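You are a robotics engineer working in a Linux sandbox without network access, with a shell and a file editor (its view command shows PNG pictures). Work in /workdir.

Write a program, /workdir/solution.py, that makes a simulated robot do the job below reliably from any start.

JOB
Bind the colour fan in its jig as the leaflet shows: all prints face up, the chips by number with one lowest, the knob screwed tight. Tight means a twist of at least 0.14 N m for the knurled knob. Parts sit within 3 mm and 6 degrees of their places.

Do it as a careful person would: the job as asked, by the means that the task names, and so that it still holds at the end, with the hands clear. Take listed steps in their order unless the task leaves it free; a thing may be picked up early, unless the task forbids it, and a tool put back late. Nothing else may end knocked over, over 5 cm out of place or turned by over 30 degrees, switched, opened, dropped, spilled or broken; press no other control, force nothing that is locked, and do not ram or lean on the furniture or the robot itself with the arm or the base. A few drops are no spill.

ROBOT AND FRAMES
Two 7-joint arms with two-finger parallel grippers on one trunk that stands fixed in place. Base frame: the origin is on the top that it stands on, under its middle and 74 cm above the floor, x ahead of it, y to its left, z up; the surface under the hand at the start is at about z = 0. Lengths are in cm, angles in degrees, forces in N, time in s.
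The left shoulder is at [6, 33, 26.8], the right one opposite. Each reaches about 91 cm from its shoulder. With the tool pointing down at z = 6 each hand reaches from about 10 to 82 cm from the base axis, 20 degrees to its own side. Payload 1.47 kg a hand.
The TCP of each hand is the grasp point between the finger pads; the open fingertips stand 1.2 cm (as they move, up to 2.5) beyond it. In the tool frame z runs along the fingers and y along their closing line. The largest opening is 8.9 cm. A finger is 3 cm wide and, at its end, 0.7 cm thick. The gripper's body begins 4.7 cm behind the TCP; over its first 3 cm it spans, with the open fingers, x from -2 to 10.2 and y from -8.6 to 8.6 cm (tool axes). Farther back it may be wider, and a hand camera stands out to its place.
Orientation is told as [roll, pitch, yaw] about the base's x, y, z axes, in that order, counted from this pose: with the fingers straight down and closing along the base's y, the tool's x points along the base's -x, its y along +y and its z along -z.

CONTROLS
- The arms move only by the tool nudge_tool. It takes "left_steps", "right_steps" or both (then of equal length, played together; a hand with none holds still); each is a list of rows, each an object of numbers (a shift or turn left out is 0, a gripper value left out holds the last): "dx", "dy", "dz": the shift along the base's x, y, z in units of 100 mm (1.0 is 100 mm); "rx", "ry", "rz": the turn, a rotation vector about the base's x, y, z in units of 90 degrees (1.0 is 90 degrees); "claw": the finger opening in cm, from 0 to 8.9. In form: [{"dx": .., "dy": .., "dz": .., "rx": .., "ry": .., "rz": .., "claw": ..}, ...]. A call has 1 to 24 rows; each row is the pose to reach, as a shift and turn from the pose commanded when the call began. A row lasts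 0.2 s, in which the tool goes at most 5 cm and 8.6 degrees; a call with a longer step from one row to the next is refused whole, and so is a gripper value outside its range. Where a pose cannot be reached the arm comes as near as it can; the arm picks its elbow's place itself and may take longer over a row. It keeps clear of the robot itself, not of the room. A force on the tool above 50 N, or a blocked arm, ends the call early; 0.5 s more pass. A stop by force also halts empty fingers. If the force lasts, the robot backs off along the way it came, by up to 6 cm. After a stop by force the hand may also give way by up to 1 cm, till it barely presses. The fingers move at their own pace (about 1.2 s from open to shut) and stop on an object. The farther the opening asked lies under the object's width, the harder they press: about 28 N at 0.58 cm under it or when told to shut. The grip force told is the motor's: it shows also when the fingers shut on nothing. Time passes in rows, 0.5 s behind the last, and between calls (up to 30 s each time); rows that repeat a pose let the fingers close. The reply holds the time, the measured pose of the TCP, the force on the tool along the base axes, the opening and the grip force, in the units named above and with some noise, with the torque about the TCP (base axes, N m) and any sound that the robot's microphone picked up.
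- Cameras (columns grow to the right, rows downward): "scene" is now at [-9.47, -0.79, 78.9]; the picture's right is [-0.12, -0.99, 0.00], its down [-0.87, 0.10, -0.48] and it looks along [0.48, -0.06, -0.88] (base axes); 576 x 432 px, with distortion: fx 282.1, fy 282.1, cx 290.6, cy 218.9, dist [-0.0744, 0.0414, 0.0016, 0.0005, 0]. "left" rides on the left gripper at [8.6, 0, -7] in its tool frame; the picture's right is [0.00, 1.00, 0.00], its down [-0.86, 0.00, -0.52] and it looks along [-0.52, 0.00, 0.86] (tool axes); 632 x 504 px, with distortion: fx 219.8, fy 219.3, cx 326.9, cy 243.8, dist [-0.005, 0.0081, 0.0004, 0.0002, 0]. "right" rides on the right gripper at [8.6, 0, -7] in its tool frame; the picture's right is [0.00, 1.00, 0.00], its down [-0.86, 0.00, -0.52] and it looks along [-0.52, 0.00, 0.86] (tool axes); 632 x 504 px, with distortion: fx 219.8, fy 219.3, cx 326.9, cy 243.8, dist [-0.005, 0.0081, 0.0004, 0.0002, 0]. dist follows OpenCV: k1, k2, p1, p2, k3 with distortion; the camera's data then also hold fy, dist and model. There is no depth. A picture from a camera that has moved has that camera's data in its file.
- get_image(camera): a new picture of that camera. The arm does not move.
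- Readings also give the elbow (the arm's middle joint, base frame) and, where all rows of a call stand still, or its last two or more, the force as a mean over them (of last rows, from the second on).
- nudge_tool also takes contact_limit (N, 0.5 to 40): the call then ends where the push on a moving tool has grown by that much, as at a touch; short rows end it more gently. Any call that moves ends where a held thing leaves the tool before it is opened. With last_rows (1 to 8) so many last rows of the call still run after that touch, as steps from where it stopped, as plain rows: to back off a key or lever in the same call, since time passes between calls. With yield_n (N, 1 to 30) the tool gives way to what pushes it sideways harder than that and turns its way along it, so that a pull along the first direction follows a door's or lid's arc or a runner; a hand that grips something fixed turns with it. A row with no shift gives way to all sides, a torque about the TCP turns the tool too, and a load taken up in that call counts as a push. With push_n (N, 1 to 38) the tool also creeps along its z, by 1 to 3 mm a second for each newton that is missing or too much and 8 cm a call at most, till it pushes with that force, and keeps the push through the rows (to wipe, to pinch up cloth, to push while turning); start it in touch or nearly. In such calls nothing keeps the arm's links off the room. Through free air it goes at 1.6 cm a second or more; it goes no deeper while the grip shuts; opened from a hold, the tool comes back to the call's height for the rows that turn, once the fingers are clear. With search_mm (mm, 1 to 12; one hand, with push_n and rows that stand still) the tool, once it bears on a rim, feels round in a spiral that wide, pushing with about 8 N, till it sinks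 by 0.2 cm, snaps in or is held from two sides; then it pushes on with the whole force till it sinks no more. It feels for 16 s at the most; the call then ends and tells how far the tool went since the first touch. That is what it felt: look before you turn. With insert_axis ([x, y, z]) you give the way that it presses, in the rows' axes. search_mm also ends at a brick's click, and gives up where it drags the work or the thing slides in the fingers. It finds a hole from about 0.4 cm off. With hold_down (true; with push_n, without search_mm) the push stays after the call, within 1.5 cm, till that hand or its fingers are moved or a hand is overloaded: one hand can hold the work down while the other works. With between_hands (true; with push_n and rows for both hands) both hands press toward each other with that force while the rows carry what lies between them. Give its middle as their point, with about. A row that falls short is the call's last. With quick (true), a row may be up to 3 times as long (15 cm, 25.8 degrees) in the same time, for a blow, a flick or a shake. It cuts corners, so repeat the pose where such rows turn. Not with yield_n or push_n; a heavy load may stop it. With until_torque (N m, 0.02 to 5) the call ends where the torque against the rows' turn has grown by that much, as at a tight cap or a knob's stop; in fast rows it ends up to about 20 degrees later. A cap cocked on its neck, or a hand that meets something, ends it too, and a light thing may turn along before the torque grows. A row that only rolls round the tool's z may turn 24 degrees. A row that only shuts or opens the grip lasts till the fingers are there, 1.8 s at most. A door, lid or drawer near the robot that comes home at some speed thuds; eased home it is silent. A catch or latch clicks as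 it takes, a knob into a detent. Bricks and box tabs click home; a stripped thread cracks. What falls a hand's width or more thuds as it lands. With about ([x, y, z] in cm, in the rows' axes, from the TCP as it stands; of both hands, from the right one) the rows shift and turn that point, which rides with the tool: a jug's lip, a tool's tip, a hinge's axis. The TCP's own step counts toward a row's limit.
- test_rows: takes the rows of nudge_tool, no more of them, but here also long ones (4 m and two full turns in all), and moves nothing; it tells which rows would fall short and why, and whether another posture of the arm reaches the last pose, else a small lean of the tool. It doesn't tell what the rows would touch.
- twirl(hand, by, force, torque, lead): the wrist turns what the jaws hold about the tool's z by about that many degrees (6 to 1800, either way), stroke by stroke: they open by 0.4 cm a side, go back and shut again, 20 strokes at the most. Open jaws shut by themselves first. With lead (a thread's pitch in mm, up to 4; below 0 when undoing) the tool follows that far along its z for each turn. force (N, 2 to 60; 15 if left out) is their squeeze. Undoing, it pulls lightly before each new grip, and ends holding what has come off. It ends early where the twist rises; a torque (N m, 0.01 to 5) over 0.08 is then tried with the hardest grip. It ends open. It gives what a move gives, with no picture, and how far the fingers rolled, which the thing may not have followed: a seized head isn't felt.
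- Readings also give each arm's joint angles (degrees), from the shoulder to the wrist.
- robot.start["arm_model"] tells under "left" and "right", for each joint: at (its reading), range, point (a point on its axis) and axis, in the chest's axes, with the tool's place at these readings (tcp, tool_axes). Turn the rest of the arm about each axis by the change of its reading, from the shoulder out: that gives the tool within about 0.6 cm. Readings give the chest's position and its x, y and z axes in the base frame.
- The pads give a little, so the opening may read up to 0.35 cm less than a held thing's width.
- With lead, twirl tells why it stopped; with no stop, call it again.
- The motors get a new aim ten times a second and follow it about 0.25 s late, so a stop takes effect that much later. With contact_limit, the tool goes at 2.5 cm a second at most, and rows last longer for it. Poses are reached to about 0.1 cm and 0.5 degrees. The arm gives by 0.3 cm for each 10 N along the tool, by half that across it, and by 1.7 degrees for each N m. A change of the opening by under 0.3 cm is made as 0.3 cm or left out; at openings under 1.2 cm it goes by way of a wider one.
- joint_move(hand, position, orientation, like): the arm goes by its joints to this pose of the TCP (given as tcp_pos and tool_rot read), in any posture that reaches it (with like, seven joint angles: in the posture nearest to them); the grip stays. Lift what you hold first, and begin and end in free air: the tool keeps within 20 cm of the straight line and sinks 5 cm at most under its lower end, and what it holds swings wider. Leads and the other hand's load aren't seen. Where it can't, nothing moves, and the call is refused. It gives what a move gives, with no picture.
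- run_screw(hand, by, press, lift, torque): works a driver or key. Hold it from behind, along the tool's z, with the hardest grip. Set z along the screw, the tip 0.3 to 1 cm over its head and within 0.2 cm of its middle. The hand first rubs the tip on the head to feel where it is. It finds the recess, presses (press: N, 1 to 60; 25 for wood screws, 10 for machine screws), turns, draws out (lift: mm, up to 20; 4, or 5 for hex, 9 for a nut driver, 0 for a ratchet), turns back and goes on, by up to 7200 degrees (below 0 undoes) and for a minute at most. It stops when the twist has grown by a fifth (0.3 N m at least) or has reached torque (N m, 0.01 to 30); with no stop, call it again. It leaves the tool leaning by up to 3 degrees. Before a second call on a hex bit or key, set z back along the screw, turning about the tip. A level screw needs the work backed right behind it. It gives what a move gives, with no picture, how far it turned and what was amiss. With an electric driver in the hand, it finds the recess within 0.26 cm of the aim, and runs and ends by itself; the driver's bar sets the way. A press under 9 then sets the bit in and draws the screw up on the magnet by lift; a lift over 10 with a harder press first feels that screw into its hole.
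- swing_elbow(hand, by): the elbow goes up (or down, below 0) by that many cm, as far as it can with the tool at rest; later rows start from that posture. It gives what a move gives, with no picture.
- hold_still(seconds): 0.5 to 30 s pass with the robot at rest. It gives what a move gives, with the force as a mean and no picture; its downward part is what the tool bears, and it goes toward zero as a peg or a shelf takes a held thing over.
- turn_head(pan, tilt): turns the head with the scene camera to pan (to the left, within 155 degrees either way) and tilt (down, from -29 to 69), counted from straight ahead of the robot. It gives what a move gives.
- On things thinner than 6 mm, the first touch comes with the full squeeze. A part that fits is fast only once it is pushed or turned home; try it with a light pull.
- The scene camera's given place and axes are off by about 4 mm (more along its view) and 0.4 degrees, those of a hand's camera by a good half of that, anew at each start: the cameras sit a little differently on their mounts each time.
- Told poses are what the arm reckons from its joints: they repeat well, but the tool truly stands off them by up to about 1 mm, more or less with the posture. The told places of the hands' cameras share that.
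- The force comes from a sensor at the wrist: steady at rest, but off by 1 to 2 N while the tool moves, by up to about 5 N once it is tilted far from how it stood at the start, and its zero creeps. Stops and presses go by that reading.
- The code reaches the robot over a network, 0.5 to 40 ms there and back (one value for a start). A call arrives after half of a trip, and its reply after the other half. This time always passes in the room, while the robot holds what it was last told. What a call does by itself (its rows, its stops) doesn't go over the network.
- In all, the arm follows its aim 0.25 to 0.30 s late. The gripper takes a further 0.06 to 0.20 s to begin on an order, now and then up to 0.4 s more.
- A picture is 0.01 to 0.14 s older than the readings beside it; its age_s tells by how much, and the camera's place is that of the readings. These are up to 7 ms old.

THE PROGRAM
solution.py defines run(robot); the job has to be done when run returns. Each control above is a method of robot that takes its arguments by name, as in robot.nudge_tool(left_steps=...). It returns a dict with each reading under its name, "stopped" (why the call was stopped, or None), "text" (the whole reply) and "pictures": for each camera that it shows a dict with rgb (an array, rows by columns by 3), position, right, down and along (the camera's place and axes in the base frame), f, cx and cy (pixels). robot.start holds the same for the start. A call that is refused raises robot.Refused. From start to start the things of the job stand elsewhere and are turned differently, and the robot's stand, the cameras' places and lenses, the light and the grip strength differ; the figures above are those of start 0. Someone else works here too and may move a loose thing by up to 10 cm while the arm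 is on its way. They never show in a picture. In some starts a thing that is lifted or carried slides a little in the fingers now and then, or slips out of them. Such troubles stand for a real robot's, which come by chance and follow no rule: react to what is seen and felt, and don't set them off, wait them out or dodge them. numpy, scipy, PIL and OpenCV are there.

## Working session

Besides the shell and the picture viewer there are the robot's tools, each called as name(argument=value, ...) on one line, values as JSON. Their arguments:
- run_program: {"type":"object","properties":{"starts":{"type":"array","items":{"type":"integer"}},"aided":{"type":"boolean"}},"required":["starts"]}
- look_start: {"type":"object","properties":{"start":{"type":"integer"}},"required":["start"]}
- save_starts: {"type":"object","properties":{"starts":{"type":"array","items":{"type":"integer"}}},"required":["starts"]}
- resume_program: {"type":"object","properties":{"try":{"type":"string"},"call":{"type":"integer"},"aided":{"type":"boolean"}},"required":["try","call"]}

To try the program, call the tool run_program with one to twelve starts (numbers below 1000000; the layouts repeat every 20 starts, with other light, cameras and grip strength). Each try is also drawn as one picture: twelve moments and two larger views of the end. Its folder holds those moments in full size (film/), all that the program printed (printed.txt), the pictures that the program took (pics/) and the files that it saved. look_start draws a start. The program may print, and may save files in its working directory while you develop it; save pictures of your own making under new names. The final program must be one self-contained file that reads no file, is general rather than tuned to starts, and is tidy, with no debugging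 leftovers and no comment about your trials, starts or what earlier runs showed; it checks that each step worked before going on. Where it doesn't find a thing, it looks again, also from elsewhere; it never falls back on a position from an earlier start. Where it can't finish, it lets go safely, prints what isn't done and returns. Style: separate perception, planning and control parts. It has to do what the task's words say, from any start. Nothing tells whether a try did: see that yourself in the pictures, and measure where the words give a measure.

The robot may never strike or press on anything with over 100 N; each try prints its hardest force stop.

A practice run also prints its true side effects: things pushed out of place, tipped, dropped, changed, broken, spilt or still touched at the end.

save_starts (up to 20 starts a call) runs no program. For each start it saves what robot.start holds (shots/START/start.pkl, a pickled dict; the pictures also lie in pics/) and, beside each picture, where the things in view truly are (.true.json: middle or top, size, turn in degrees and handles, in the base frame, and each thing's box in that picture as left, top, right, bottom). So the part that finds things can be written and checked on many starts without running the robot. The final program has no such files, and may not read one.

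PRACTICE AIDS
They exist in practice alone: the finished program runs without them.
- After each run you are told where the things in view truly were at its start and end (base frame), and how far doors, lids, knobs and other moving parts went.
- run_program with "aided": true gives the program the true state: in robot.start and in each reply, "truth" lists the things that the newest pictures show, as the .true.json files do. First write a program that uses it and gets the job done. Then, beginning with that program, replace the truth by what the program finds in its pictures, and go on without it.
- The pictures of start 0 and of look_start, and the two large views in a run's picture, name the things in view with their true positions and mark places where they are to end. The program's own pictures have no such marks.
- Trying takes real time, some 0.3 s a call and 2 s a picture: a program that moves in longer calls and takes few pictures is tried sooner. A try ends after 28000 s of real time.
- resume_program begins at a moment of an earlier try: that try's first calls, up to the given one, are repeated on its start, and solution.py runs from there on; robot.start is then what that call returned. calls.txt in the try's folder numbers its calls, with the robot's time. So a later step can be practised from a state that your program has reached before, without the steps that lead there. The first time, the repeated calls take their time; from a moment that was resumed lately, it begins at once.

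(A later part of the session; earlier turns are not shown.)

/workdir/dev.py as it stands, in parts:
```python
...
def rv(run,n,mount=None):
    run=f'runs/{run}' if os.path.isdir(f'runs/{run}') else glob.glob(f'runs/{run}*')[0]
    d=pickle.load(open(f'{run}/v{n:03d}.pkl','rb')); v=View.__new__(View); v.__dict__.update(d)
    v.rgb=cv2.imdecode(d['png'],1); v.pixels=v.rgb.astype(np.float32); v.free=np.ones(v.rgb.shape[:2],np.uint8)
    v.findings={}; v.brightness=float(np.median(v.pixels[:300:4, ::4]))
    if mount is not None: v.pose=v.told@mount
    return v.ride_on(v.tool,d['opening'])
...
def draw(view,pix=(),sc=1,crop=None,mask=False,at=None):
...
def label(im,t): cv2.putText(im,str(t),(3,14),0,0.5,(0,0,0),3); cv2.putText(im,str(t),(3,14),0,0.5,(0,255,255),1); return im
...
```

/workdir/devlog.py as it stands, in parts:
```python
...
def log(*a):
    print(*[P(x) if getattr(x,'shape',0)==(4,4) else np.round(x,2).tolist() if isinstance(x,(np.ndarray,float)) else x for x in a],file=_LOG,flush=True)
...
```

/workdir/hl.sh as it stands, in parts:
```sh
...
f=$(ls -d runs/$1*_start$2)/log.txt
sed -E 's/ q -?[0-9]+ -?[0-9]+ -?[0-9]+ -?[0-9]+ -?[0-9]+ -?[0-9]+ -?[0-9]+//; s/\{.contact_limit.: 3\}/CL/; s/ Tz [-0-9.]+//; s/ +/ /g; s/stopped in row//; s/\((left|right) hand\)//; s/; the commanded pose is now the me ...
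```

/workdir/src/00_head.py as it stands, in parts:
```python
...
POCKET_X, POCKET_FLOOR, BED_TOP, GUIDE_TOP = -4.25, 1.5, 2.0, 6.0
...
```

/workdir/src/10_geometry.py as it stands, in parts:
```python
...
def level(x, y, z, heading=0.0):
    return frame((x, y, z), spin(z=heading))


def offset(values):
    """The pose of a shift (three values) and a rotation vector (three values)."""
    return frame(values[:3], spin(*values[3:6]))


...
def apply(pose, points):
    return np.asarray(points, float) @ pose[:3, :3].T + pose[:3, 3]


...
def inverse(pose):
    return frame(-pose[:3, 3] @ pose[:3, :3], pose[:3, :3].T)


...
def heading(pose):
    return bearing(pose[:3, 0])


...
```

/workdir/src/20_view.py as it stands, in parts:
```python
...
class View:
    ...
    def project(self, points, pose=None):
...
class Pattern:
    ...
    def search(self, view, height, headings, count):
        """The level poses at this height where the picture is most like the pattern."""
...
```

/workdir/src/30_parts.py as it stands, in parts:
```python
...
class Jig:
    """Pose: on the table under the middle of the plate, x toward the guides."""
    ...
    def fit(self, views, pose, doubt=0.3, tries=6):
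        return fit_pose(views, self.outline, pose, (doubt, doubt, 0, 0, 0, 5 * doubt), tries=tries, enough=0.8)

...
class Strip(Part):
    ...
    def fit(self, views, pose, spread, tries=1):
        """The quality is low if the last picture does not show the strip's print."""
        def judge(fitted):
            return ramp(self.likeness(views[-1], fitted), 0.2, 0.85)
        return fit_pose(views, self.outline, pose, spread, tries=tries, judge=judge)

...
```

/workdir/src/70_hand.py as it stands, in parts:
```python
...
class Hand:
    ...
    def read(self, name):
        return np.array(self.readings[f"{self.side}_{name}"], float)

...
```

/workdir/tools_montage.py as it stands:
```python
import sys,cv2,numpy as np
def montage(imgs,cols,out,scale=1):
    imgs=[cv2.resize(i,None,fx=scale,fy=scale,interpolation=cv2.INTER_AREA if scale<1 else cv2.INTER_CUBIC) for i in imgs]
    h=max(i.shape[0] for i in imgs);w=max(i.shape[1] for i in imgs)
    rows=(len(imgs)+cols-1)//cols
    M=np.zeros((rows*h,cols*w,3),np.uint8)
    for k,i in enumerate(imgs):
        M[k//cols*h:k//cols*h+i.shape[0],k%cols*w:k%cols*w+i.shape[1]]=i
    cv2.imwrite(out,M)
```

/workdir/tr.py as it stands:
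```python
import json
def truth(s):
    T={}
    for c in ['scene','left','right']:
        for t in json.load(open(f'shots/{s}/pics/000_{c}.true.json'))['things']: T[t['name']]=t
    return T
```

```bash
cd /workdir && cat src/30_parts.py
```

```text
# =============================================================================
# Perception: the jig and the parts
# =============================================================================

def blueness(colours):
    """Low for wood, brass and yellow; about one for white and steel."""
    return (colours[..., 2] + 2.0) / (colours[..., 0] + 2.0)


def coolness(colours):
    """A shade that sets steel and grey paint off from wood, however they gleam."""
    return 250 * np.clip(blueness(colours), 0.55, 1.1)


def wood_around(view, pose, radius):
    """Near one where a circle round a pose lies mostly on wood."""
    colours = view.colours(apply(pose, ring(radius)))
    red, green, blue = colours.T
    wooden = (red > green) & (green > blue) & (blueness(colours) > 0.25) & (blueness(colours) < 0.93)
    return ramp(wooden.sum() / max(len(wooden), 8), 0.4, 0.7)


def ring(radius, z=0.0, count=16):
    return Outline.arc(0, 0, z, radius, 0, count).points


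def ramp(value, low, high):
    return float(np.clip((value - low) / (high - low), 0, 1))


def correlation(a, b):
    a, b = a - a.mean(), b - b.mean()
    return float((a * b).sum() / max(np.linalg.norm(a) * np.linalg.norm(b), 1e-6))


def best_of(fits):
    return max(fits, key=lambda fit: fit[1], default=(None, 0.0))


def snapped(height, rests, reach):
    """The height of a known surface if one is close, else the height as measured."""
    rest = min(rests, key=lambda rest: abs(rest - height))
    return rest if abs(rest - height) < reach else height


class Jig:
    """Pose: on the table under the middle of the plate, x toward the guides."""

    name = "jig"
    outline = (Outline.rectangle(-7.5, 7.5, -5.5, 5.5, PLATE_TOP, 1.0, (30, 22))
               + Outline.line((3.6, -2.65), (4.85, -2.65), GUIDE_TOP, 5.0, 4)
               + Outline.line((4.85, 2.65), (3.6, 2.65), GUIDE_TOP, 5.0, 4))
    bed = (Outline.line((-3.0, -1.21), (5.2, -1.21), BED_TOP, 1.0, 14)
           + Outline.line((5.2, 1.21), (-3.0, 1.21), BED_TOP, 1.0, 14)
           + Outline.line((-5.2, -1.32), (-3.4, -1.32), BED_TOP, 1.0, 6)
           + Outline.line((-3.4, 1.32), (-5.2, 1.32), BED_TOP, 1.0, 6))
    empty = (outline + bed + Outline.line((5.22, -1.1), (5.22, 1.1), BED_TOP, 1.0, 6)
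             + Outline.line((-5.52, 1.2), (-5.52, -1.2), BED_TOP, 1.0, 6))
    mouth = bed + Outline.line((-3.37, 0.8), (-3.37, -0.8), BED_TOP, 0.5, 10)
    pattern = Pattern(17.5, 13.5, 0.4, WOOD, [(patch(-7.5, 7.5, -5.5, 5.5), PLATE_BLUE)], coolness)

    def guides_shown(self, view, pose):
        """Whether yellow stands where the guides should."""
        for side in (-1, 1):
            colours = view.colours(apply(pose, box((3.7, 4.2, 4.7), side * np.array([1.8, 2.3, 2.8]), (4, 5, 6))))
            if ((blueness(colours) < 0.62) & (colours[:, 1] > 0.75 * colours[:, 0])).sum() < 4:
                return False
        return True

    def hide_guides(self, view, pose):
        """Leaves the guides of the full jig out of a picture. Seen across the stack, only a guide's top shows."""
        for side in (-1, 1):
            low = PLATE_TOP if apply(inverse(pose), view.eye)[1] * side > 1.85 else GUIDE_TOP - 0.55
            view.cover(apply(pose, box((3.6, 4.85), (1.85 * side, 2.65 * side), (low, GUIDE_TOP))))

    def fit(self, views, pose, doubt=0.3, tries=6):
        return fit_pose(views, self.outline, pose, (doubt, doubt, 0, 0, 0, 5 * doubt), tries=tries, enough=0.8)

    def calibrate(self, views, pose):
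        """From views of the empty jig: the correction of the camera's pose, the jig's pose and the quality."""
        def predict(values, view):
            return self.empty.seen(view, pose @ level(*values[6:8], 0, values[8]), view.told @ offset(values[:6]))
        values = None
        for count in range(1, len(views) + 1):
            values, quality = fit_edges(views[:count], predict, (0.2,) * 3 + (0.3,) * 3 + (0.4, 0.4, 1.0),
                                        (9, 6, 4, 3, 2), values)
        return offset(values[:6]), pose @ level(*values[6:8], 0, values[8]), quality

    def aim(self, view, pose):
        """The pose by the mouth of the pocket, in a picture that also shows the post over it."""
        return fit_pose([view], self.mouth, pose, (0.08, 0.08, 0, 0, 0, 0.2), (2.5, 2, 2))[0]

    def find(self, view):
        found = []
        for guess in self.pattern.search(view, PLATE_TOP, range(0, 180, 4), 4):
            for turn in (0, 180):
                pose, quality = self.fit([view], raised(guess, 0) @ level(0, 0, 0, turn))
                if self.guides_shown(view, pose):
                    found.append((pose, quality))
        return found


class Part:
    """A part that is found by its outline and told by its colour.

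    A kind of part gives `bare`, points that show its own colour, and `beside`, groups of points just
    off its sides. `falls` lists how a dropped one may lie: its roll, and the scatter of its shifts and turns.
    `base` is the height of its pose over its underside. From a quality of `likely` on, a fit is worth
    following up; from `sure` on it is acted on; from `clear` on, one picture shows that the part is seated.
    """

    sure, likely, clear = 0.65, 0.45, 0.55

    def strangeness(self, tones):
        """How far tones are from the part's own, with or without gleam, light and shade allowed for."""
        own = np.array(self.colour, float)
        gaps = tones[..., None, :] - tone([own, own - min(35, 0.3 * np.ptp(own))])
        light = gaps.mean(-1)
        hue = np.linalg.norm(gaps - light[..., None], axis=-1)
        return (hue + 0.4 * np.maximum(np.abs(light + 0.15) - 0.45, 0)).min(-1)

    def contrast(self, view, places, turns):
        """For many poses: how well a patch of the part's shape and colour stands out there."""
        pixels = view.project(places[:, None] + np.vstack([self.bare, *self.beside]) @ turns.transpose(0, 2, 1))
        tones, count = view.sample(pixels, view.tones), len(self.bare)
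        own = tones[:, :count].mean(1)
        alike = np.where(view.shows(pixels), 1 / (1 + np.sum((tones - own[:, None]) ** 2, -1) / 0.05), 0.6)
        sides = 1.05 - alike[:, count:].reshape(len(own), len(self.beside), -1).mean(-1)
        return alike[:, :count].mean(1) * sides.prod(1) ** 0.6 / (1 + (self.strangeness(own) / 0.25) ** 2)

    def contrast_at(self, view, pose):
        return self.contrast(view, pose[None, :3, 3], pose[None, :3, :3])[0]

    def sightings(self, views, pose, roll, scatter):
        """Rough poses around an expected one at which the part stands out in all pictures."""
        def poses(values):
            angles = values[:, 3:] + (roll, 0, heading(pose))
            return np.r_[pose[:2, 3], 2.2] + values[:, :3], Rotation.from_euler("xyz", angles, degrees=True).as_matrix()
        best = evolve(lambda values: sum(self.contrast(view, *poses(values)) for view in views), scatter, 6)
        return list(map(frame, *poses(np.array(best))))

    def survey(self, views, pose):
        """The pose by pictures from several sides, however the part lies near where it was expected."""
        fits = [self.settle(views, pose)]
        if fits[0][1] < 0.72:
            found = [guess for rest in self.rests for guess, quality in self.find(views[-1], rest)
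                     if quality > self.likely]
            for roll, scatter in self.falls:
                found += self.sightings(views, pose, roll, scatter)
            fits += [self.settle(views, guess) for guess in found]
        return best_of(fits)

    def bedded(self, views, pose, rests):
        """A nearly level pose made level, on the surface close beneath it."""
        if tilt(pose) > 10 or np.ptp(apply(pose, self.hull[self.hull[:, 2] < 0.01 - self.base])[:, 2]) > 0.45:
            return pose
        height = snapped(pose[2, 3] - self.base, rests, self.snap_within) + self.base
        return self.refit(views, level(*pose[:2, 3], height, heading(pose)))[0]


class Strip(Part):
    """A chip or a cover. Pose: in the middle of the printed face, x away from the hole."""

    CELL = 0.15
    rests = RAIL_TOP, RACK_TOP, TABLE_TOP
    sure, likely, clear = 0.6, 0.4, 0.7
    look_height, snap_within = 13.0, 0.16
    falls = [(0, (3.5, 3.5, 2.0, 40, 14, 45))]
    body = (Outline.line((-4.1, -1.8), (5.1, -1.8), 0, 0.24, 16) + Outline.line((5.1, 1.8), (-4.1, 1.8), 0, 0.24, 16)
            + Outline.line((5.5, -1.4), (5.5, 1.4), 0, 0.24, 8) + Outline.line((-5.5, 0.6), (-5.5, -0.6), 0, 0.24, 3)
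            + Outline.arc(-4.1, 0.4, 0, 1.4, 0.24, 6, 90, 180) + Outline.arc(-4.1, -0.4, 0, 1.4, 0.24, 6, 180, 270)
            + Outline.arc(5.1, -1.4, 0, 0.4, 0.24, 2, 270, 360) + Outline.arc(5.1, 1.4, 0, 0.4, 0.24, 2, 0, 90)
            + Outline.arc(STRIP_HOLE_X, 0, 0, HOLE_WIDTH / 2, 0.24, 12, 360, 0))
    inside = np.vstack([box((-4.2, -3, -1.5, 0, 1.5), (-1.3, 1.3), (0,)), box((-5, -2, 0.8), (0,), (0,))])
    beside = [*(box((-3.8, -2, -0.2, 1.6), (y,), (0,)) for y in (-2.35, 2.35)), box((-6.1, 6.1), (-0.6, 0.6), (0,))]

    def __init__(self, name, thickness, colour, layers=(), outline=body, ink=None, ink_corner=None):
        """`ink` is the print in cells, from `ink_corner` toward -x (rows) and -y (columns)."""
        def face(x, y):
            return patch(-4.1, 5.5, -1.8, 1.8)(x, y) | (np.hypot(x + 4.1, np.maximum(abs(y) - 0.4, 0)) < 1.4)
        self.name, self.base, self.ink, self.ink_corner = name, thickness, ink, ink_corner
        self.colour = np.array(colour, float)
        self.outline = outline.grown(EDGE_BLOOM)
        self.hull = box((-5.5, 5.5), (-1.8, 1.8), (-thickness, 0))
        self.bare = np.array([point for point in self.inside if not any(shape(*point[:2]) for shape, _ in layers)])
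        self.pattern = Pattern(12.4, 5.0, 0.3, WOOD,
                               [(face, colour), (disc(HOLE_WIDTH, STRIP_HOLE_X), (60, 48, 36)), *layers])
        self.back = self if ink is None else Strip(name, thickness, colour)
        self.rivals = []

    @classmethod
    def in_order(cls):
        """Back cover, chips 1 to 12 and title cover."""
        rows = [row.split() for row in NUMBERS.split("\n") if row]
        label, stripe = (2.1, 5.1, -1.5, 1.5), (-2.65, 4.95, 0.55, 1.45)
        chips = []
        for k, colour in enumerate(CHIP_COLOURS):
            cells = [[".+#".index(cell) / 2 for cell in row[k % 6]] for row in rows[k // 6 * 12:k // 6 * 12 + 12]]
            half = 0.45 if k < 9 else 0.75
            layers = [(patch(*label), PAPER), (patch(3.15, 4.9, -half, half), (105, 105, 105))]
            outline = cls.body if min(colour) > 200 else cls.body + Outline.rectangle(*label, 0, 0, (8, 8))
            chips.append(cls(f"chip {k + 1}", CHIP_THICKNESS, colour, layers, outline,
                             np.pad(cells, ((1, 0), (2, 2))), (5.025, 1.125)))
        for chip in chips:
            chip.rivals = chips
        title = cls("title cover", COVER_THICKNESS, CREAM, [(patch(*stripe), STRIPE_GREEN)],
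                    cls.body + Outline.rectangle(*stripe, 0, 0, (10, 3)),
                    np.pad(np.ones((50, 6)), ((3, 2), (1, 4))), (5.3, 1.53))
        return [cls("back cover", COVER_THICKNESS, INK), *chips, title]

    def overturned(self, pose):
        """The pose of the other face."""
        return pose @ frame((0, 0, -self.base), spin(x=180))

    def likeness(self, view, pose, play=0):
        """How well the face agrees with this strip's print, from 0 to 1."""
        if self.ink is None:
            return self.plainness(view, pose)
        xs, ys = (first - self.CELL * np.arange(-play, count + play)
                  for first, count in zip(self.ink_corner, self.ink.shape))
        face, seen = view.flatten(pose, xs, ys)
        if seen.mean() < 0.7:
            return 0.0
        corner, along, across = view.project(apply(pose, [(4, 0, 0), (4 + self.CELL, 0, 0), (4, self.CELL, 0)]))
        blur = [0.8 / max(np.linalg.norm(step - corner), 0.2) for step in (across, along)]
        ink = cv2.GaussianBlur(self.ink, (0, 0), sigmaX=blur[0], sigmaY=blur[1], borderType=cv2.BORDER_REPLICATE)
        windows = [np.s_[i:i + ink.shape[0], j:j + ink.shape[1]] for i, j in np.ndindex(2 * play + 1, 2 * play + 1)]
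        lightness = face[..., 0] if self.rivals else 2 * face[..., 0] - 1.7 * face[..., 1]
        return max(0.0, *(correlation(ink[seen[w]], -lightness[w][seen[w]]) for w in windows))

    def plainness(self, view, pose):
        """Near one for a face of the strip's colour without print."""
        face, seen = view.flatten(pose, np.arange(-3.0, 5.1, 0.15), np.arange(-1.3, 1.31, 0.15))
        if seen.mean() < 0.6:
            return 0.0
        tones = tone(face * WOOD[1] / view.brightness)
        printed = (tones - cv2.GaussianBlur(tones, (0, 0), 4))[seen].std()
        return ramp(printed, 0.13, 0.07) * ramp(np.percentile(self.strangeness(tones[seen]), 20), 0.4, 0.18)

    def colour_gap(self, view, pose):
        """How far a chip's colour, taken against its white label, is from this chip's; gleam and shade allowed for."""
        body = view.colours(apply(pose, self.bare))
        label = view.colours(apply(pose, box((3.4, 4.0, 4.6), (-1.2, 1.2), (0,))))
        if len(body) < 4 or len(label) < 2:
            return 0.0
        dullest = np.median(body[np.argsort(body.min(-1))[:4]], 0) / (np.median(label, 0) + 1)
        own = self.colour / PAPER
        return min(np.linalg.norm(own + gleam * (1 - own) - dullest / light) + 0.2 * gleam + 0.08 * abs(np.log(light))
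                   for gleam, light in product((0, 0.15, 0.3, 0.45), np.geomspace(0.4, 1.8, 14)))

    def fit(self, views, pose, spread, tries=1):
        """The quality is low if the last picture does not show the strip's print."""
        def judge(fitted):
            return ramp(self.likeness(views[-1], fitted), 0.2, 0.85)
        return fit_pose(views, self.outline, pose, spread, tries=tries, judge=judge)

    def identify(self, views, pose, spread, tries=1):
        """A fit that tries a plain face both ways round, and tells a chip from the others."""
        turns = (0, 180) if self.ink is None else (0,)
        pose, quality = best_of(self.fit(views, pose @ level(0, 0, 0, turn), spread, tries) for turn in turns)
        if self.rivals:
            scores = {chip: chip.likeness(views[-1], pose, 1) - 0.5 * chip.colour_gap(views[-1], pose)
                      for chip in self.rivals}
            quality *= ramp(scores[self] - max(scores.values()), -0.06, -0.01)
        return pose, quality

    def find(self, view, rest):
        return [self.identify([view], guess, (0.2, 0.15, 0, 0, 0, 2), 3)
                for guess in self.pattern.search(view, rest + self.base, range(0, 360, 5), 4)]

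    def settle(self, views, pose):
        """Fits either face. A plain one has to stand out, as little else tells it from other things."""
        if sum(view.facing(pose) for view in views) < 0:
            pose = self.overturned(pose)
        views = sorted((view for view in views if view.facing(pose) > 0.2), key=lambda view: view.facing(pose))
        if not views:
            return pose, 0.0
        spread = 0.3, 0.2, 0.25, 6, 3, 3
        fits = [self.identify(views, pose, spread, 6)] if self.ink is not None else []
        if best_of(fits)[1] < self.sure:
            plain, quality = self.back.identify(views, pose, spread, 6)
            quality *= ramp(max(self.contrast_at(view, plain) for view in views), 0.2, 0.5)
            if self.ink is None:
                return plain, quality
            fits += [(self.overturned(plain), quality ** 1.5), self.identify(views, plain, spread, 3)]
        return best_of(fits)

    def bedded(self, views, pose, rests):
        if pose[2, 2] < 0:
            return self.overturned(self.back.bedded(views, self.overturned(pose), rests))
        return super().bedded(views, pose, rests)

    def refit(self, views, pose):
        if pose[2, 2] < 0:
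            other, quality = self.back.refit(views, self.overturned(pose))
            return self.overturned(other), quality
        return self.identify(views, pose, (0.2, 0.25, 0, 0, 0, 2), 10)

    def in_hand(self, view, pose):
        fitted = self.fit([view], pose, (0.1, 0.04, 0.05, 0.5, 1, 0.4), 3)
        if fitted[1] < 0.8:
            return best_of([fitted, self.fit([view], pose, (0.6, 0.05, 0.3, 1, 6, 0.5), 24)])
        return fitted

    def seated(self, views, pose):
        return self.identify(views, pose, (0.08, 0.05, 0.08, 0.5, 1, 0.5), 4)


class SmallPart(Part):
    """A part whose outline alone might be taken for something else."""

    snap_within = 0.3

    def judged(self, views, pose, spread, tries):
        pose, quality = self.fit(views, pose, spread, tries)
        return pose, quality * max(self.likeness(view, pose) for view in views)

    def settle(self, views, pose):
        return self.judged(views, pose, (0.15, 0.15, 0.25, 4, 4, 6), 6)

    def refit(self, views, pose):
        spread = np.where(np.abs(pose[2, :3]) < 0.7, 0.15, 0)
        return self.judged(views, pose, (*spread, *np.where(spread, 0, 4)), 4)

    def seated(self, views, pose):
        return self.judged(views, pose, (0.08, 0.08, 0.05, 1, 1, 2), 3)


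class Washer(SmallPart):
    """Pose: in the middle of the upper face."""

    name, colour, base = "washer", PAPER, WASHER_THICKNESS
    rests = WASHER_REST, RACK_TOP, TABLE_TOP
    look_height = 8.0
    falls = [(0, (3.5, 3.5, 2.0, 20, 20, 1)), (70, (3.5, 3.5, 1.5, 15, 1, 120))]
    outline = (Outline.arc(0, 0, 0, WASHER_WIDTH / 2, WASHER_THICKNESS, 24)
               + Outline.arc(0, 0, 0, HOLE_WIDTH / 2, WASHER_THICKNESS, 12, 360, 0))
    hull = np.vstack([ring(WASHER_WIDTH / 2, z) for z in (-WASHER_THICKNESS, 0)])
    bare, beside = ring(0.78, count=8), [*np.split(ring(1.5, -0.2, 12), 3), ring(0.1, count=4)]
    pattern = Pattern(3.4, 3.4, 0.15, WOOD, [(disc(WASHER_WIDTH), PAPER), (disc(HOLE_WIDTH), WOOD)])

    def likeness(self, view, pose):
        """How clearly a white ring stands out from what is around it."""
        face, around = (view.colours(apply(pose, ring(radius))) for radius in (0.82, 1.5))
        if min(len(face), len(around)) < 8:
            return 0.0
        brighter = np.percentile(face.min(-1), 20) / np.percentile(around.min(-1), 65)
        return ramp(brighter, 1.0, 1.3) * ramp(np.median(face.min(-1) / face.max(-1)), 0.5, 0.7)

    def fit(self, views, pose, spread, tries=1):
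        return fit_pose(views, self.outline, pose, np.r_[spread[:5], 0], (4, 3, 2, 2), tries)

    def find(self, view, rest):
        fits = [self.judged([view], guess, (0.2, 0.2, 0, 0, 0, 0), 1)
                for guess in self.pattern.search(view, rest + WASHER_THICKNESS, [0], 6)]
        return [(pose, quality * wood_around(view, pose, 1.5)) for pose, quality in fits]

    def in_hand(self, view, pose):
        return self.fit([view], pose, (0.15, 0.03, 0.05, 0.5, 1, 2), 4)


class Post(SmallPart):
    """Pose: under the middle of the head, z along the shank."""

    name, colour, base = "post", STEEL, 0.0
    rests = RACK_TOP, TABLE_TOP
    sure, look_height = 0.58, 11.0
    falls = [(0, (3.5, 3.5, 1.0, 5, 5, 1)), (93, (4.0, 4.0, 1.0, 10, 1, 120))]
    outline = (Outline.rectangle(-0.8, 0.8, -0.8, 0.8, POST_HEAD_HEIGHT, POST_HEAD_HEIGHT, (7, 7)).with_feet()
               + Outline.flanks(1.2, 4.2, POST_WIDTH / 2, 5) + Outline.flanks(4.65, 5.2, 0.28, 3)
               + Outline.arc(0, 0, POST_LENGTH, 0.2, 0, 6))
    hull = np.vstack([box((-0.8, 0.8), (-0.8, 0.8), (0, POST_HEAD_HEIGHT)), ring(0.25, POST_LENGTH, 4)])
    bare = np.vstack([box((0,), (0,), np.linspace(1.2, 5.1, 7)), box((-0.55, 0.55), (0,), (0.2,))])
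    beside = [*(box((x,), (0,), (2, 3, 4, 5)) for x in (-0.8, 0.8)),
              np.array([(0, 0, 6.3), (0, 0, -1.2), (-1.4, 0, 0.2), (1.4, 0, 0.2)])]
    pattern = Pattern(3.2, 3.2, 0.15, WOOD, [(patch(-0.8, 0.8, -0.8, 0.8), STEEL)], coolness)

    def contrast(self, view, places, turns):
        """The shank's sides are where the camera sees them."""
        axes = turns[..., 2]
        across = unit(np.cross(axes, places - view.eye))
        return super().contrast(view, places, np.stack([across, np.cross(axes, across), axes], -1))

    def likeness(self, view, pose):
        return ramp(self.contrast_at(view, pose), 0.03, 0.08)

    def steel_on_wood(self, view, pose):
        """How clearly steel shows at the head and at the tip, with wood around the head."""
        head = view.colours(apply(pose, box((-0.6, 0.6), (-0.6, 0.6), (POST_HEAD_HEIGHT,))))
        tip = view.colours(apply(pose, np.outer(np.linspace(4.6, 5.4, 5), UP)))
        around = view.colours(apply(pose, ring(1.7)))
        if len(head) < 2 or len(tip) < 3 or len(around) < 6:
            return 0.0
        ground = np.percentile(blueness(around), 60)
        return (ramp(np.median(blueness(head)) / ground, 1.0, 1.2) * ramp(np.median(blueness(tip)) / ground, 1.0, 1.2)
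                * wood_around(view, pose, 1.7))

    def fit(self, views, pose, spread, tries=1):
        return fit_pose(views, self.outline, pose, spread, (4, 3, 2, 2), tries, enough=0.8)

    def settle(self, views, pose):
        """The head may be turned any way about the shank."""
        pose = best_of(self.fit(views, pose @ level(0, 0, 0, turn), (0.2, 0.2, 0.3, 4, 4, 8), 3)
                       for turn in (0, 22, 45, 67))[0]
        return self.judged(views, pose, (0.15, 0.15, 0.25, 3, 3, 8), 8)

    def find(self, view, rest):
        fits = [self.fit([view], raised(guess, rest), (0.15, 0.15, 0, 0, 0, 8), 3)
                for guess in self.pattern.search(view, rest + POST_HEAD_HEIGHT, range(0, 90, 15), 12)]
        return [(pose, quality * self.steel_on_wood(view, pose)) for pose, quality in fits]

    def in_hand(self, view, pose):
        """The shank may roll as it is gripped, so the head is first turned till its near wall shows sharpest.
        The two edges of that wall lie close together, so the search then keeps near each guess."""
        def sharpness(turned):
            wall = view.flatten(turned @ level(0, 0, 0.2), np.arange(0.4, 1.11, 0.04), np.arange(-0.6, 0.61, 0.05))[0]
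            return np.sum(np.diff(wall.mean((1, 2))) ** 2)
        pose = max((pose @ level(0, 0, 0, turn) for turn in np.arange(-45, 45, 0.5)), key=sharpness)
        return fit_pose([view], self.outline, pose, (0.12, 0.03, 0.03, 0.5, 1.5, 1), (2, 2, 1.5), 8, enough=0.85,
                        judge=lambda fitted: 1 - 0.6 * distance(fitted, pose))
```

```bash
cd /workdir && grep -nE "look|RESULT" runs/039_start18/log.txt | awk -F: '{print}' | tail -3 | cut -c1-160; awk '/========= chip 2/{on=1} on' runs/039_start18/log.txt | sed -n 108,135p | sed -E 's/ q -?[0-9]+ -?[0-9]+ -?[0-9]+ -?[0-9]+ -?[0-9]+ -?[0-9]+ -?[0-9]+//; s/ +/ /g' | cut -c1-170
```

```text
1085:  #822 look right v196 
1092:  #827 look right v197 
1099:  #832 look right v198 
 #518 r nudge t 986.5 38.2 9.69 2.47 | 0.0 0.0 -90.3 F -1.5 -0.5 3.7 Tz -0.03 gap 3.59 15.8 
 #519 r nudge t 990.1 26.86 9.06 10.07 | 0.0 0.0 -174.5 F 0.6 -0.1 -0.7 Tz -0.01 gap 4.52 0.0 
CHAOS drop chip 2 (0.47 -0.05 7.84 | 0.0 0.0 5.1)
 #520 r nudge t 991.5 26.87 9.06 10.07 | 0.0 0.0 -174.5 F 0.6 -0.2 -0.7 Tz -0.01 gap 3.12 0.1 
MISHAP chip 2 CHAOS
 #521 r nudge t 992.9 26.87 9.06 10.06 | 0.0 0.0 -174.5 F 0.6 -0.2 -0.7 Tz -0.01 gap 4.85 0.1 
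 #522 r nudge t 994.1 26.88 9.0 14.0 | 0.0 0.0 -174.5 F 0.4 -0.4 -0.6 Tz 0.0 gap 4.85 0.0 
 #523 r joint t 996.0 25.61 9.03 15.77 | 0.1 0.1 -114.9 F 0.7 -0.2 -0.5 Tz -0.02 gap 4.85 0.0 
 #524 look right v130 
 #525 r joint t 999.6 25.57 9.06 15.82 | 0.0 0.1 105.1 F 0.7 -0.4 -0.7 Tz -0.01 gap 4.85 0.0 
 #526 look right v131 
 #527 r joint t 1001.9 25.58 9.06 15.79 | 0.0 0.1 175.0 F 0.5 -0.3 -0.8 Tz -0.01 gap 4.85 0.1 
 #528 look right v132 
inspect chip 2 (25.60 9.06 2.78 | 0.0 0.0 0.3) -> (26.66 10.37 4.26 | 90.0 1.0 -29.7) 0.83
RESULT chip 2 (0.88 1.34 4.26 | 90.0 1.0 -29.4) 0.83
 #529 r nudge t 1009.6 25.58 9.06 15.79 | 0.0 0.1 174.9 F 0.5 -0.3 -0.9 Tz -0.01 gap 3.04 0.0 
 #530 r joint t 1010.8 26.8 10.46 13.97 | 0.1 -1.1 150.5 F 0.5 -0.4 -0.9 Tz 0.0 gap 3.04 0.0 
 #531 r nudge t 1011.8 26.75 10.44 12.22 | 0.0 -1.1 150.0 F 0.7 -0.3 -0.7 Tz 0.0 gap 3.04 0.0 
fetch right (26.66 10.37 4.26 | 90.0 1.0 -29.7) take (26.77 10.44 7.66 | -180.0 1.0 -29.7) leave (36.73 8.98 4.76 | 155.0 0.0 89.7)
 #532 r nudge t 1012.8 26.79 10.4 9.24 | -0.1 -1.1 150.6 F 0.5 -0.1 -0.8 Tz -0.01 gap 3.04 0.1 
 #533 r nudge {'contact_limit': 3} t 1015.2 26.73 10.52 7.65 | 0.0 -0.6 150.0 F 0.5 -0.4 -0.5 Tz 0.01 gap 3.04 0.1 
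 #534 r nudge t 1017.0 26.73 10.52 7.64 | 0.0 -0.6 150.0 F 0.5 -0.4 -0.7 Tz 0.0 gap 0.25 24.4 
 #535 r nudge t 1022.0 36.74 8.9 5.75 | 24.7 0.1 -90.4 F 0.6 -0.3 -0.8 Tz -0.03 gap 0.25 24.7 
 #536 r nudge {'contact_limit': 3} t 1024.8 36.7 8.97 4.69 | 25.0 -0.4 -90.0 F 0.4 -0.3 0.2 Tz -0.02 gap 0.25 24.4 STOP stopped in row 12 (right hand): TOUCH 
 #537 r nudge t 1026.6 36.7 8.96 4.67 | 25.0 -0.4 -90.0 F 0.3 0.0 -0.7 Tz -0.04 gap 5.07 0.1 
 #538 r nudge t 1027.8 36.75 8.97 9.66 | 25.0 -0.4 -90.0 F 0.4 -0.1 -0.6 Tz -0.03 gap 5.07 0.0 
 #539 r nudge t 1029.0 36.73 8.98 14.1 | 25.0 -0.4 -90.0 F 0.7 0.0 -0.6 Tz -0.04 gap 5.07 0.0 
 #540 r joint t 1030.5 38.17 9.02 14.63 | 0.2 -0.2 -114.9 F 0.7 -0.1 -0.5 Tz -0.02 gap 5.07 0.0 
```

```bash
cd /workdir && python3 - <<'E'
from dev import *
jig=level(25.85,9.03,0,0.3)
mount=offset(np.array([0.07,-0.04,0.56,0,-0.1,-0.4]))
ims=[]
for n in (128,130,131,132,140,141,196,197):
    v=rv('039_start18',n)
    pts=[v.project(apply(jig,Jig.outline.points)),v.project(apply(jig,np.array([(POCKET_X,0,z) for z in np.arange(2,7.1,0.5)])))]
    c=v.project(apply(jig,np.array([(-1,0,3)])))[0]
    ims.append(label(cv2.resize(draw(v,pts,2,(95,85),at=c),(380,340)),n))
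cv2.imwrite('/tmp/a.png',np.vstack([np.hstack(ims[:4]),np.hstack(ims[4:])]))
E
```

```text
(no output)
```

View /tmp/a.png

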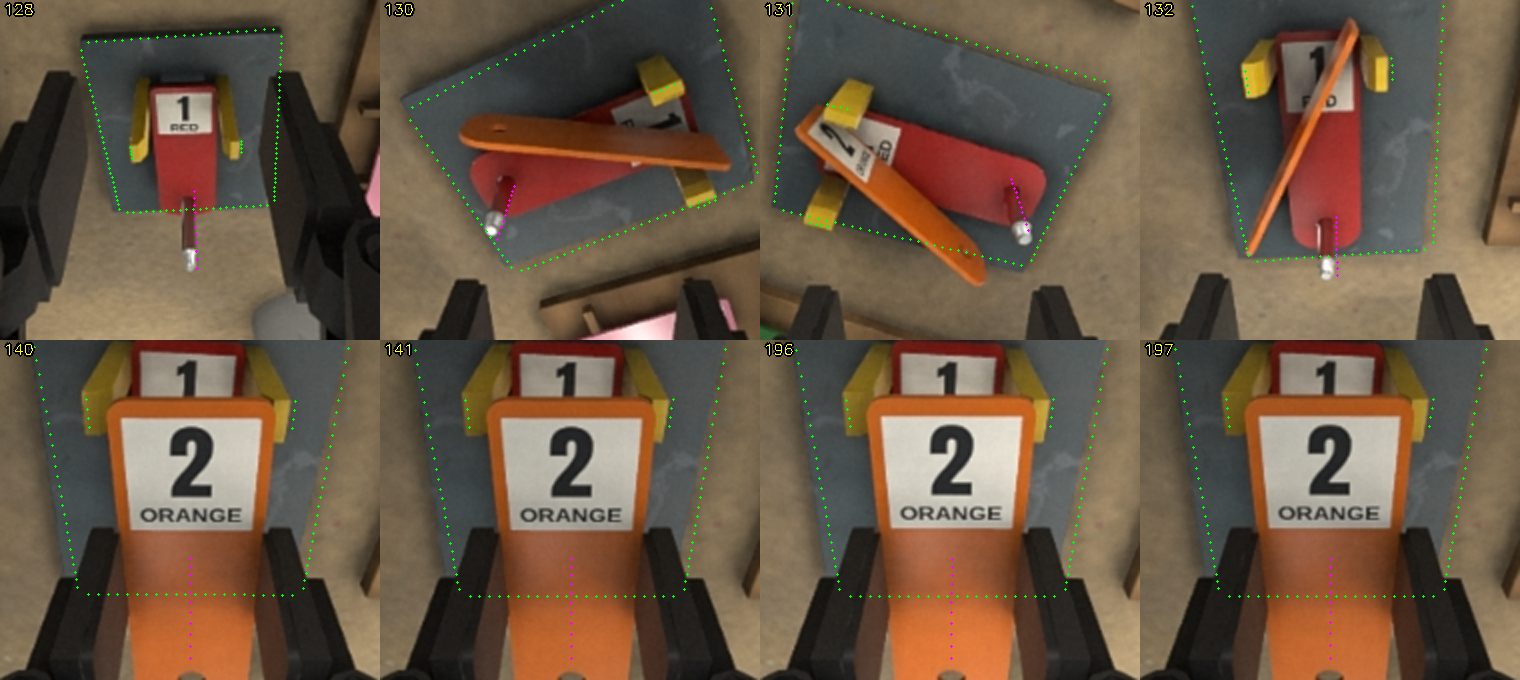

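```bash
cd /workdir && sed -n 1,330p src/20_view.py | grep -nE "^def |^class |    def " ; sed -n '/^def fit_edges/,/^def evolve/p' src/20_view.py
```

```text
5:def tone(colours):
9:class View:
12:    def __init__(self, picture, mount=None):
25:    def ride_on(self, tool, opening, margin=5):
33:    def eye(self):
37:    def tones(self):
42:    def brass(self):
59:    def project(self, points, pose=None):
71:    def ray(self, pixel):
76:    def on_plane(self, pixel, height):
80:    def facing(self, pose):
84:    def cover(self, corners, margin=2):
90:    def shows(self, pixels, border=3):
96:    def sample(self, pixels, image=None):
103:    def colours(self, points):
108:    def flatten(self, pose, xs, ys):
115:def gripper_hulls(opening):
128:class Outline:
135:    def __init__(self, points, tangents, walls=0.0, radii=0.0):
140:    def __add__(self, other):
145:    def line(a, b, z, wall, count):
150:    def rectangle(x0, x1, y0, y1, z, wall, counts):
156:    def arc(x, y, z, radius, wall, count, start=0.0, end=360.0):
164:    def flanks(z0, z1, radius, count):
168:    def grown(self, by):
171:    def with_feet(self):
174:    def seen(self, view, pose, camera=None):
191:def nearest_edges(view, pixels, normals, reach):
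210:def fit_edges(views, predict, spread, reaches=(6, 4, 2.5, 2), start=None):
245:def fit_pose(views, outline, pose, spread, reaches=(5, 3.5, 2.5, 2), tries=1, enough=0.88, judge=None):
265:def evolve(rate, spread, count):
281:class Pattern:
284:    def __init__(self, length, width, cell, ground, layers, shade=lambda colours: colours):
297:    def search(self, view, height, headings, count):
322:def patch(x0, x1, y0, y1):
326:def disc(diameter, centre=0.0):
def fit_edges(views, predict, spread, reaches=(6, 4, 2.5, 2), start=None):
    """Finds the values (near zero, by `spread`) at which predict(values, view) lies on edges.

    Returns them with the share of the visible outline that lies on an edge.
    """
    spread = np.asarray(spread, float)
    values = np.zeros(len(spread)) if start is None else np.array(start, float)
    free = np.flatnonzero(spread > 0)
    for reach in reaches:
        misses, strengths, sigmas, slopes = [], [], [], []
        for view in views:
            pixels, normals, sigma = predict(values, view)
            keep = view.shows(pixels) & np.isfinite(sigma)
            if not keep.any():
                continue
            miss, strength = nearest_edges(view, pixels[keep], normals[keep], reach)
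            moved = [predict(values + 1e-3 * np.eye(len(values))[k], view)[0] for k in free]
            slopes.append(np.sum((np.array(moved) - pixels) * normals, -1).T[keep] / 1e-3)
            misses.append(miss)
            strengths.append(strength)
            sigmas.append(sigma[keep])
        if sum(map(len, misses)) < 8:
            return values, 0.0
        miss, strength, sigma, slope = map(np.concatenate, (misses, strengths, sigmas, slopes))
        clear = strength ** 2 / (strength ** 2 + EDGE_STRENGTH ** 2)
        step = np.zeros(len(free))
        for tolerance in np.geomspace(reach, max(0.2 * reach, 0.5), 6):
            weight = clear / sigma ** 2 / (1 + ((miss - slope @ step) / tolerance) ** 2) ** 2
            step = np.linalg.solve((slope.T * weight) @ slope + np.diag(spread[free] ** -2.0),
                                   (slope.T * weight) @ miss - values[free] / spread[free] ** 2)
        values[free] += step
    on_edge = (np.abs(miss - slope @ step) < 0.6 + sigma) & (strength > 0.5 * EDGE_STRENGTH)
    return values, float(on_edge.mean())


def fit_pose(views, outline, pose, spread, reaches=(5, 3.5, 2.5, 2), tries=1, enough=0.88, judge=None):
    """Refines a pose; `spread` tells how far it may shift and turn along its own axes.

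    Further tries begin at scattered poses, until the fit is good enough. `judge` gives a factor
    on the quality of a fitted pose.
    """
    scatter = np.random.default_rng(0).normal(size=(tries, 6)) * spread
    scatter[0] = 0
    best, best_quality = pose, -1.0
    for start in scatter:
        values, quality = fit_edges(views, lambda v, view: outline.seen(view, pose @ offset(v)), spread, reaches, start)
        if judge is not None:
            quality *= judge(pose @ offset(values))
        if quality > best_quality + 0.02:
            best, best_quality = pose @ offset(values), quality
        if best_quality >= enough:
            break
    return best, best_quality


def evolve(rate, spread, count):
```

```bash
cd /workdir && cat > t51.py <<'E'
from dev import *
import re
def cases(run):
    L=open(f'runs/{run}/log.txt').read().split('\n'); J={}; looks=[]; out=[]
    for l in L:
        m=re.match(r'CALIB (\w+) \(.*?\) \((\S+) (\S+) \S+ \| \S+ \S+ (\S+)\)',l)
        if m: J[m[1]]=level(float(m[2]),float(m[3]),0,float(m[4]))
        m=re.search(r'look (\w+) v(\d+)',l)
        if m: looks.append((m[1],int(m[2])))
        m=re.match(r'inspect .*? \((\S+) (\S+) ',l)
        if m and len(J)==2:
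            h=looks[-1][0]
            if np.hypot(float(m[1])-J[h][0,3],float(m[2])-J[h][1,3])<2 and len({a for a,b in looks[-3:]})==1: out.append((J[h],[n for a,n in looks[-3:]]))
    return out
if __name__=='__main__':
  for run in sys.argv[1:]:
    for jig,ns in cases(run)[:8]:
        vs=[rv(run,n) for n in ns]; t=time.time()
        pose,q=Jig().fit(vs,jig); m=inverse(jig)@pose
        s=''
        for v in vs:
            p1,q1=Jig().fit([v],jig); m1=inverse(jig)@p1; s+=' | %.2f %.2f %.1f q%.2f'%(*m1[:2,3],heading(m1),q1)
        print(run,ns[0],'%.2f %.2f %.1f q%.2f'%(*m[:2,3],heading(m),q),s)
E
python3 t51.py 039_start1 039_start6 039_start10 039_start12 039_start15 039_start18 2>&1 | cut -c1-150
```

```text
039_start1 57 0.03 -0.03 0.1 q0.93  | 0.03 -0.09 -0.1 q0.82 | 0.02 -0.04 0.0 q0.96 | 0.03 0.02 -0.1 q0.89
039_start1 115 -0.01 0.01 -0.0 q0.90  | -0.05 0.03 -0.1 q0.85 | 0.00 -0.05 -0.0 q0.98 | 0.03 0.03 -0.1 q0.95
039_start1 122 -0.01 -0.03 -0.1 q0.84  | -0.05 -0.06 -0.0 q0.67 | 0.01 -0.04 -0.1 q0.88 | 0.03 -0.02 -0.2 q0.87
039_start1 174 -0.00 0.01 -0.0 q0.93  | -0.03 -0.03 -0.3 q0.73 | 0.02 -0.02 -0.0 q0.96 | 0.01 0.02 -0.1 q0.93
039_start1 184 0.01 -0.01 -0.1 q0.85  | -0.00 0.03 -0.0 q0.70 | 0.01 -0.04 0.0 q0.88 | 0.05 -0.01 -0.1 q0.84
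039_start6 113 -0.00 -0.00 0.1 q0.76  | -0.13 -0.03 0.2 q0.84 | 0.07 -0.03 0.2 q0.86 | -0.03 0.01 0.0 q0.88
039_start10 99 -0.00 0.01 -0.2 q0.82  | -0.01 0.05 -0.2 q0.77 | 0.02 -0.02 -0.2 q0.79 | -0.01 0.02 -0.3 q0.87
039_start10 150 0.00 -0.00 -0.2 q0.79  | -0.00 -0.05 -0.2 q0.76 | 0.00 -0.02 -0.2 q0.78 | 0.02 0.02 -0.3 q0.82
039_start12 96 0.00 0.00 -0.0 q0.84  | 0.02 -0.02 0.0 q0.89 | -0.02 -0.05 0.0 q0.89 | 0.01 0.01 0.0 q0.88
039_start12 124 -0.01 -0.01 0.0 q0.81  | -0.00 -0.04 0.1 q0.80 | -0.01 -0.02 0.0 q0.86 | -0.00 0.01 -0.0 q0.88
039_start12 165 0.09 0.01 -0.4 q0.83  | 0.10 -0.01 -0.4 q0.81 | 0.08 -0.02 -0.3 q0.89 | 0.09 0.02 -0.3 q0.88
039_start15 25 -0.03 -0.03 0.2 q0.93  | -0.01 -0.03 0.4 q0.92 | -0.02 -0.06 -0.1 q0.94 | -0.05 -0.03 0.2 q0.97
039_start15 55 -0.03 -0.05 0.2 q0.95  | 0.01 -0.00 0.4 q0.88 | -0.00 -0.06 0.1 q0.94 | -0.06 -0.05 0.4 q0.93
039_start15 81 -0.05 -0.01 0.1 q0.84  | -0.09 -0.01 0.2 q0.80 | 0.01 -0.03 0.3 q0.85 | -0.06 -0.01 0.1 q0.91
039_start15 96 -0.04 -0.01 0.2 q0.86  | -0.07 0.02 -0.0 q0.80 | -0.02 -0.05 0.0 q0.84 | -0.05 0.01 0.2 q0.91
039_start18 24 -0.01 -0.01 0.1 q0.94  | -0.04 -0.00 0.3 q0.92 | 0.03 0.01 -0.1 q0.97 | -0.01 -0.01 0.1 q0.98
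039_start18 108 -0.08 0.30 -2.3 q0.92  | -0.12 0.27 -2.3 q0.92 | -0.03 0.33 -2.4 q0.95 | -0.08 0.29 -2.3 q0.96
039_start18 130 -0.07 0.32 -2.3 q0.89  | -0.12 0.28 -2.2 q0.86 | -0.04 0.30 -2.4 q0.89 | -0.06 0.32 -2.3 q0.94
```

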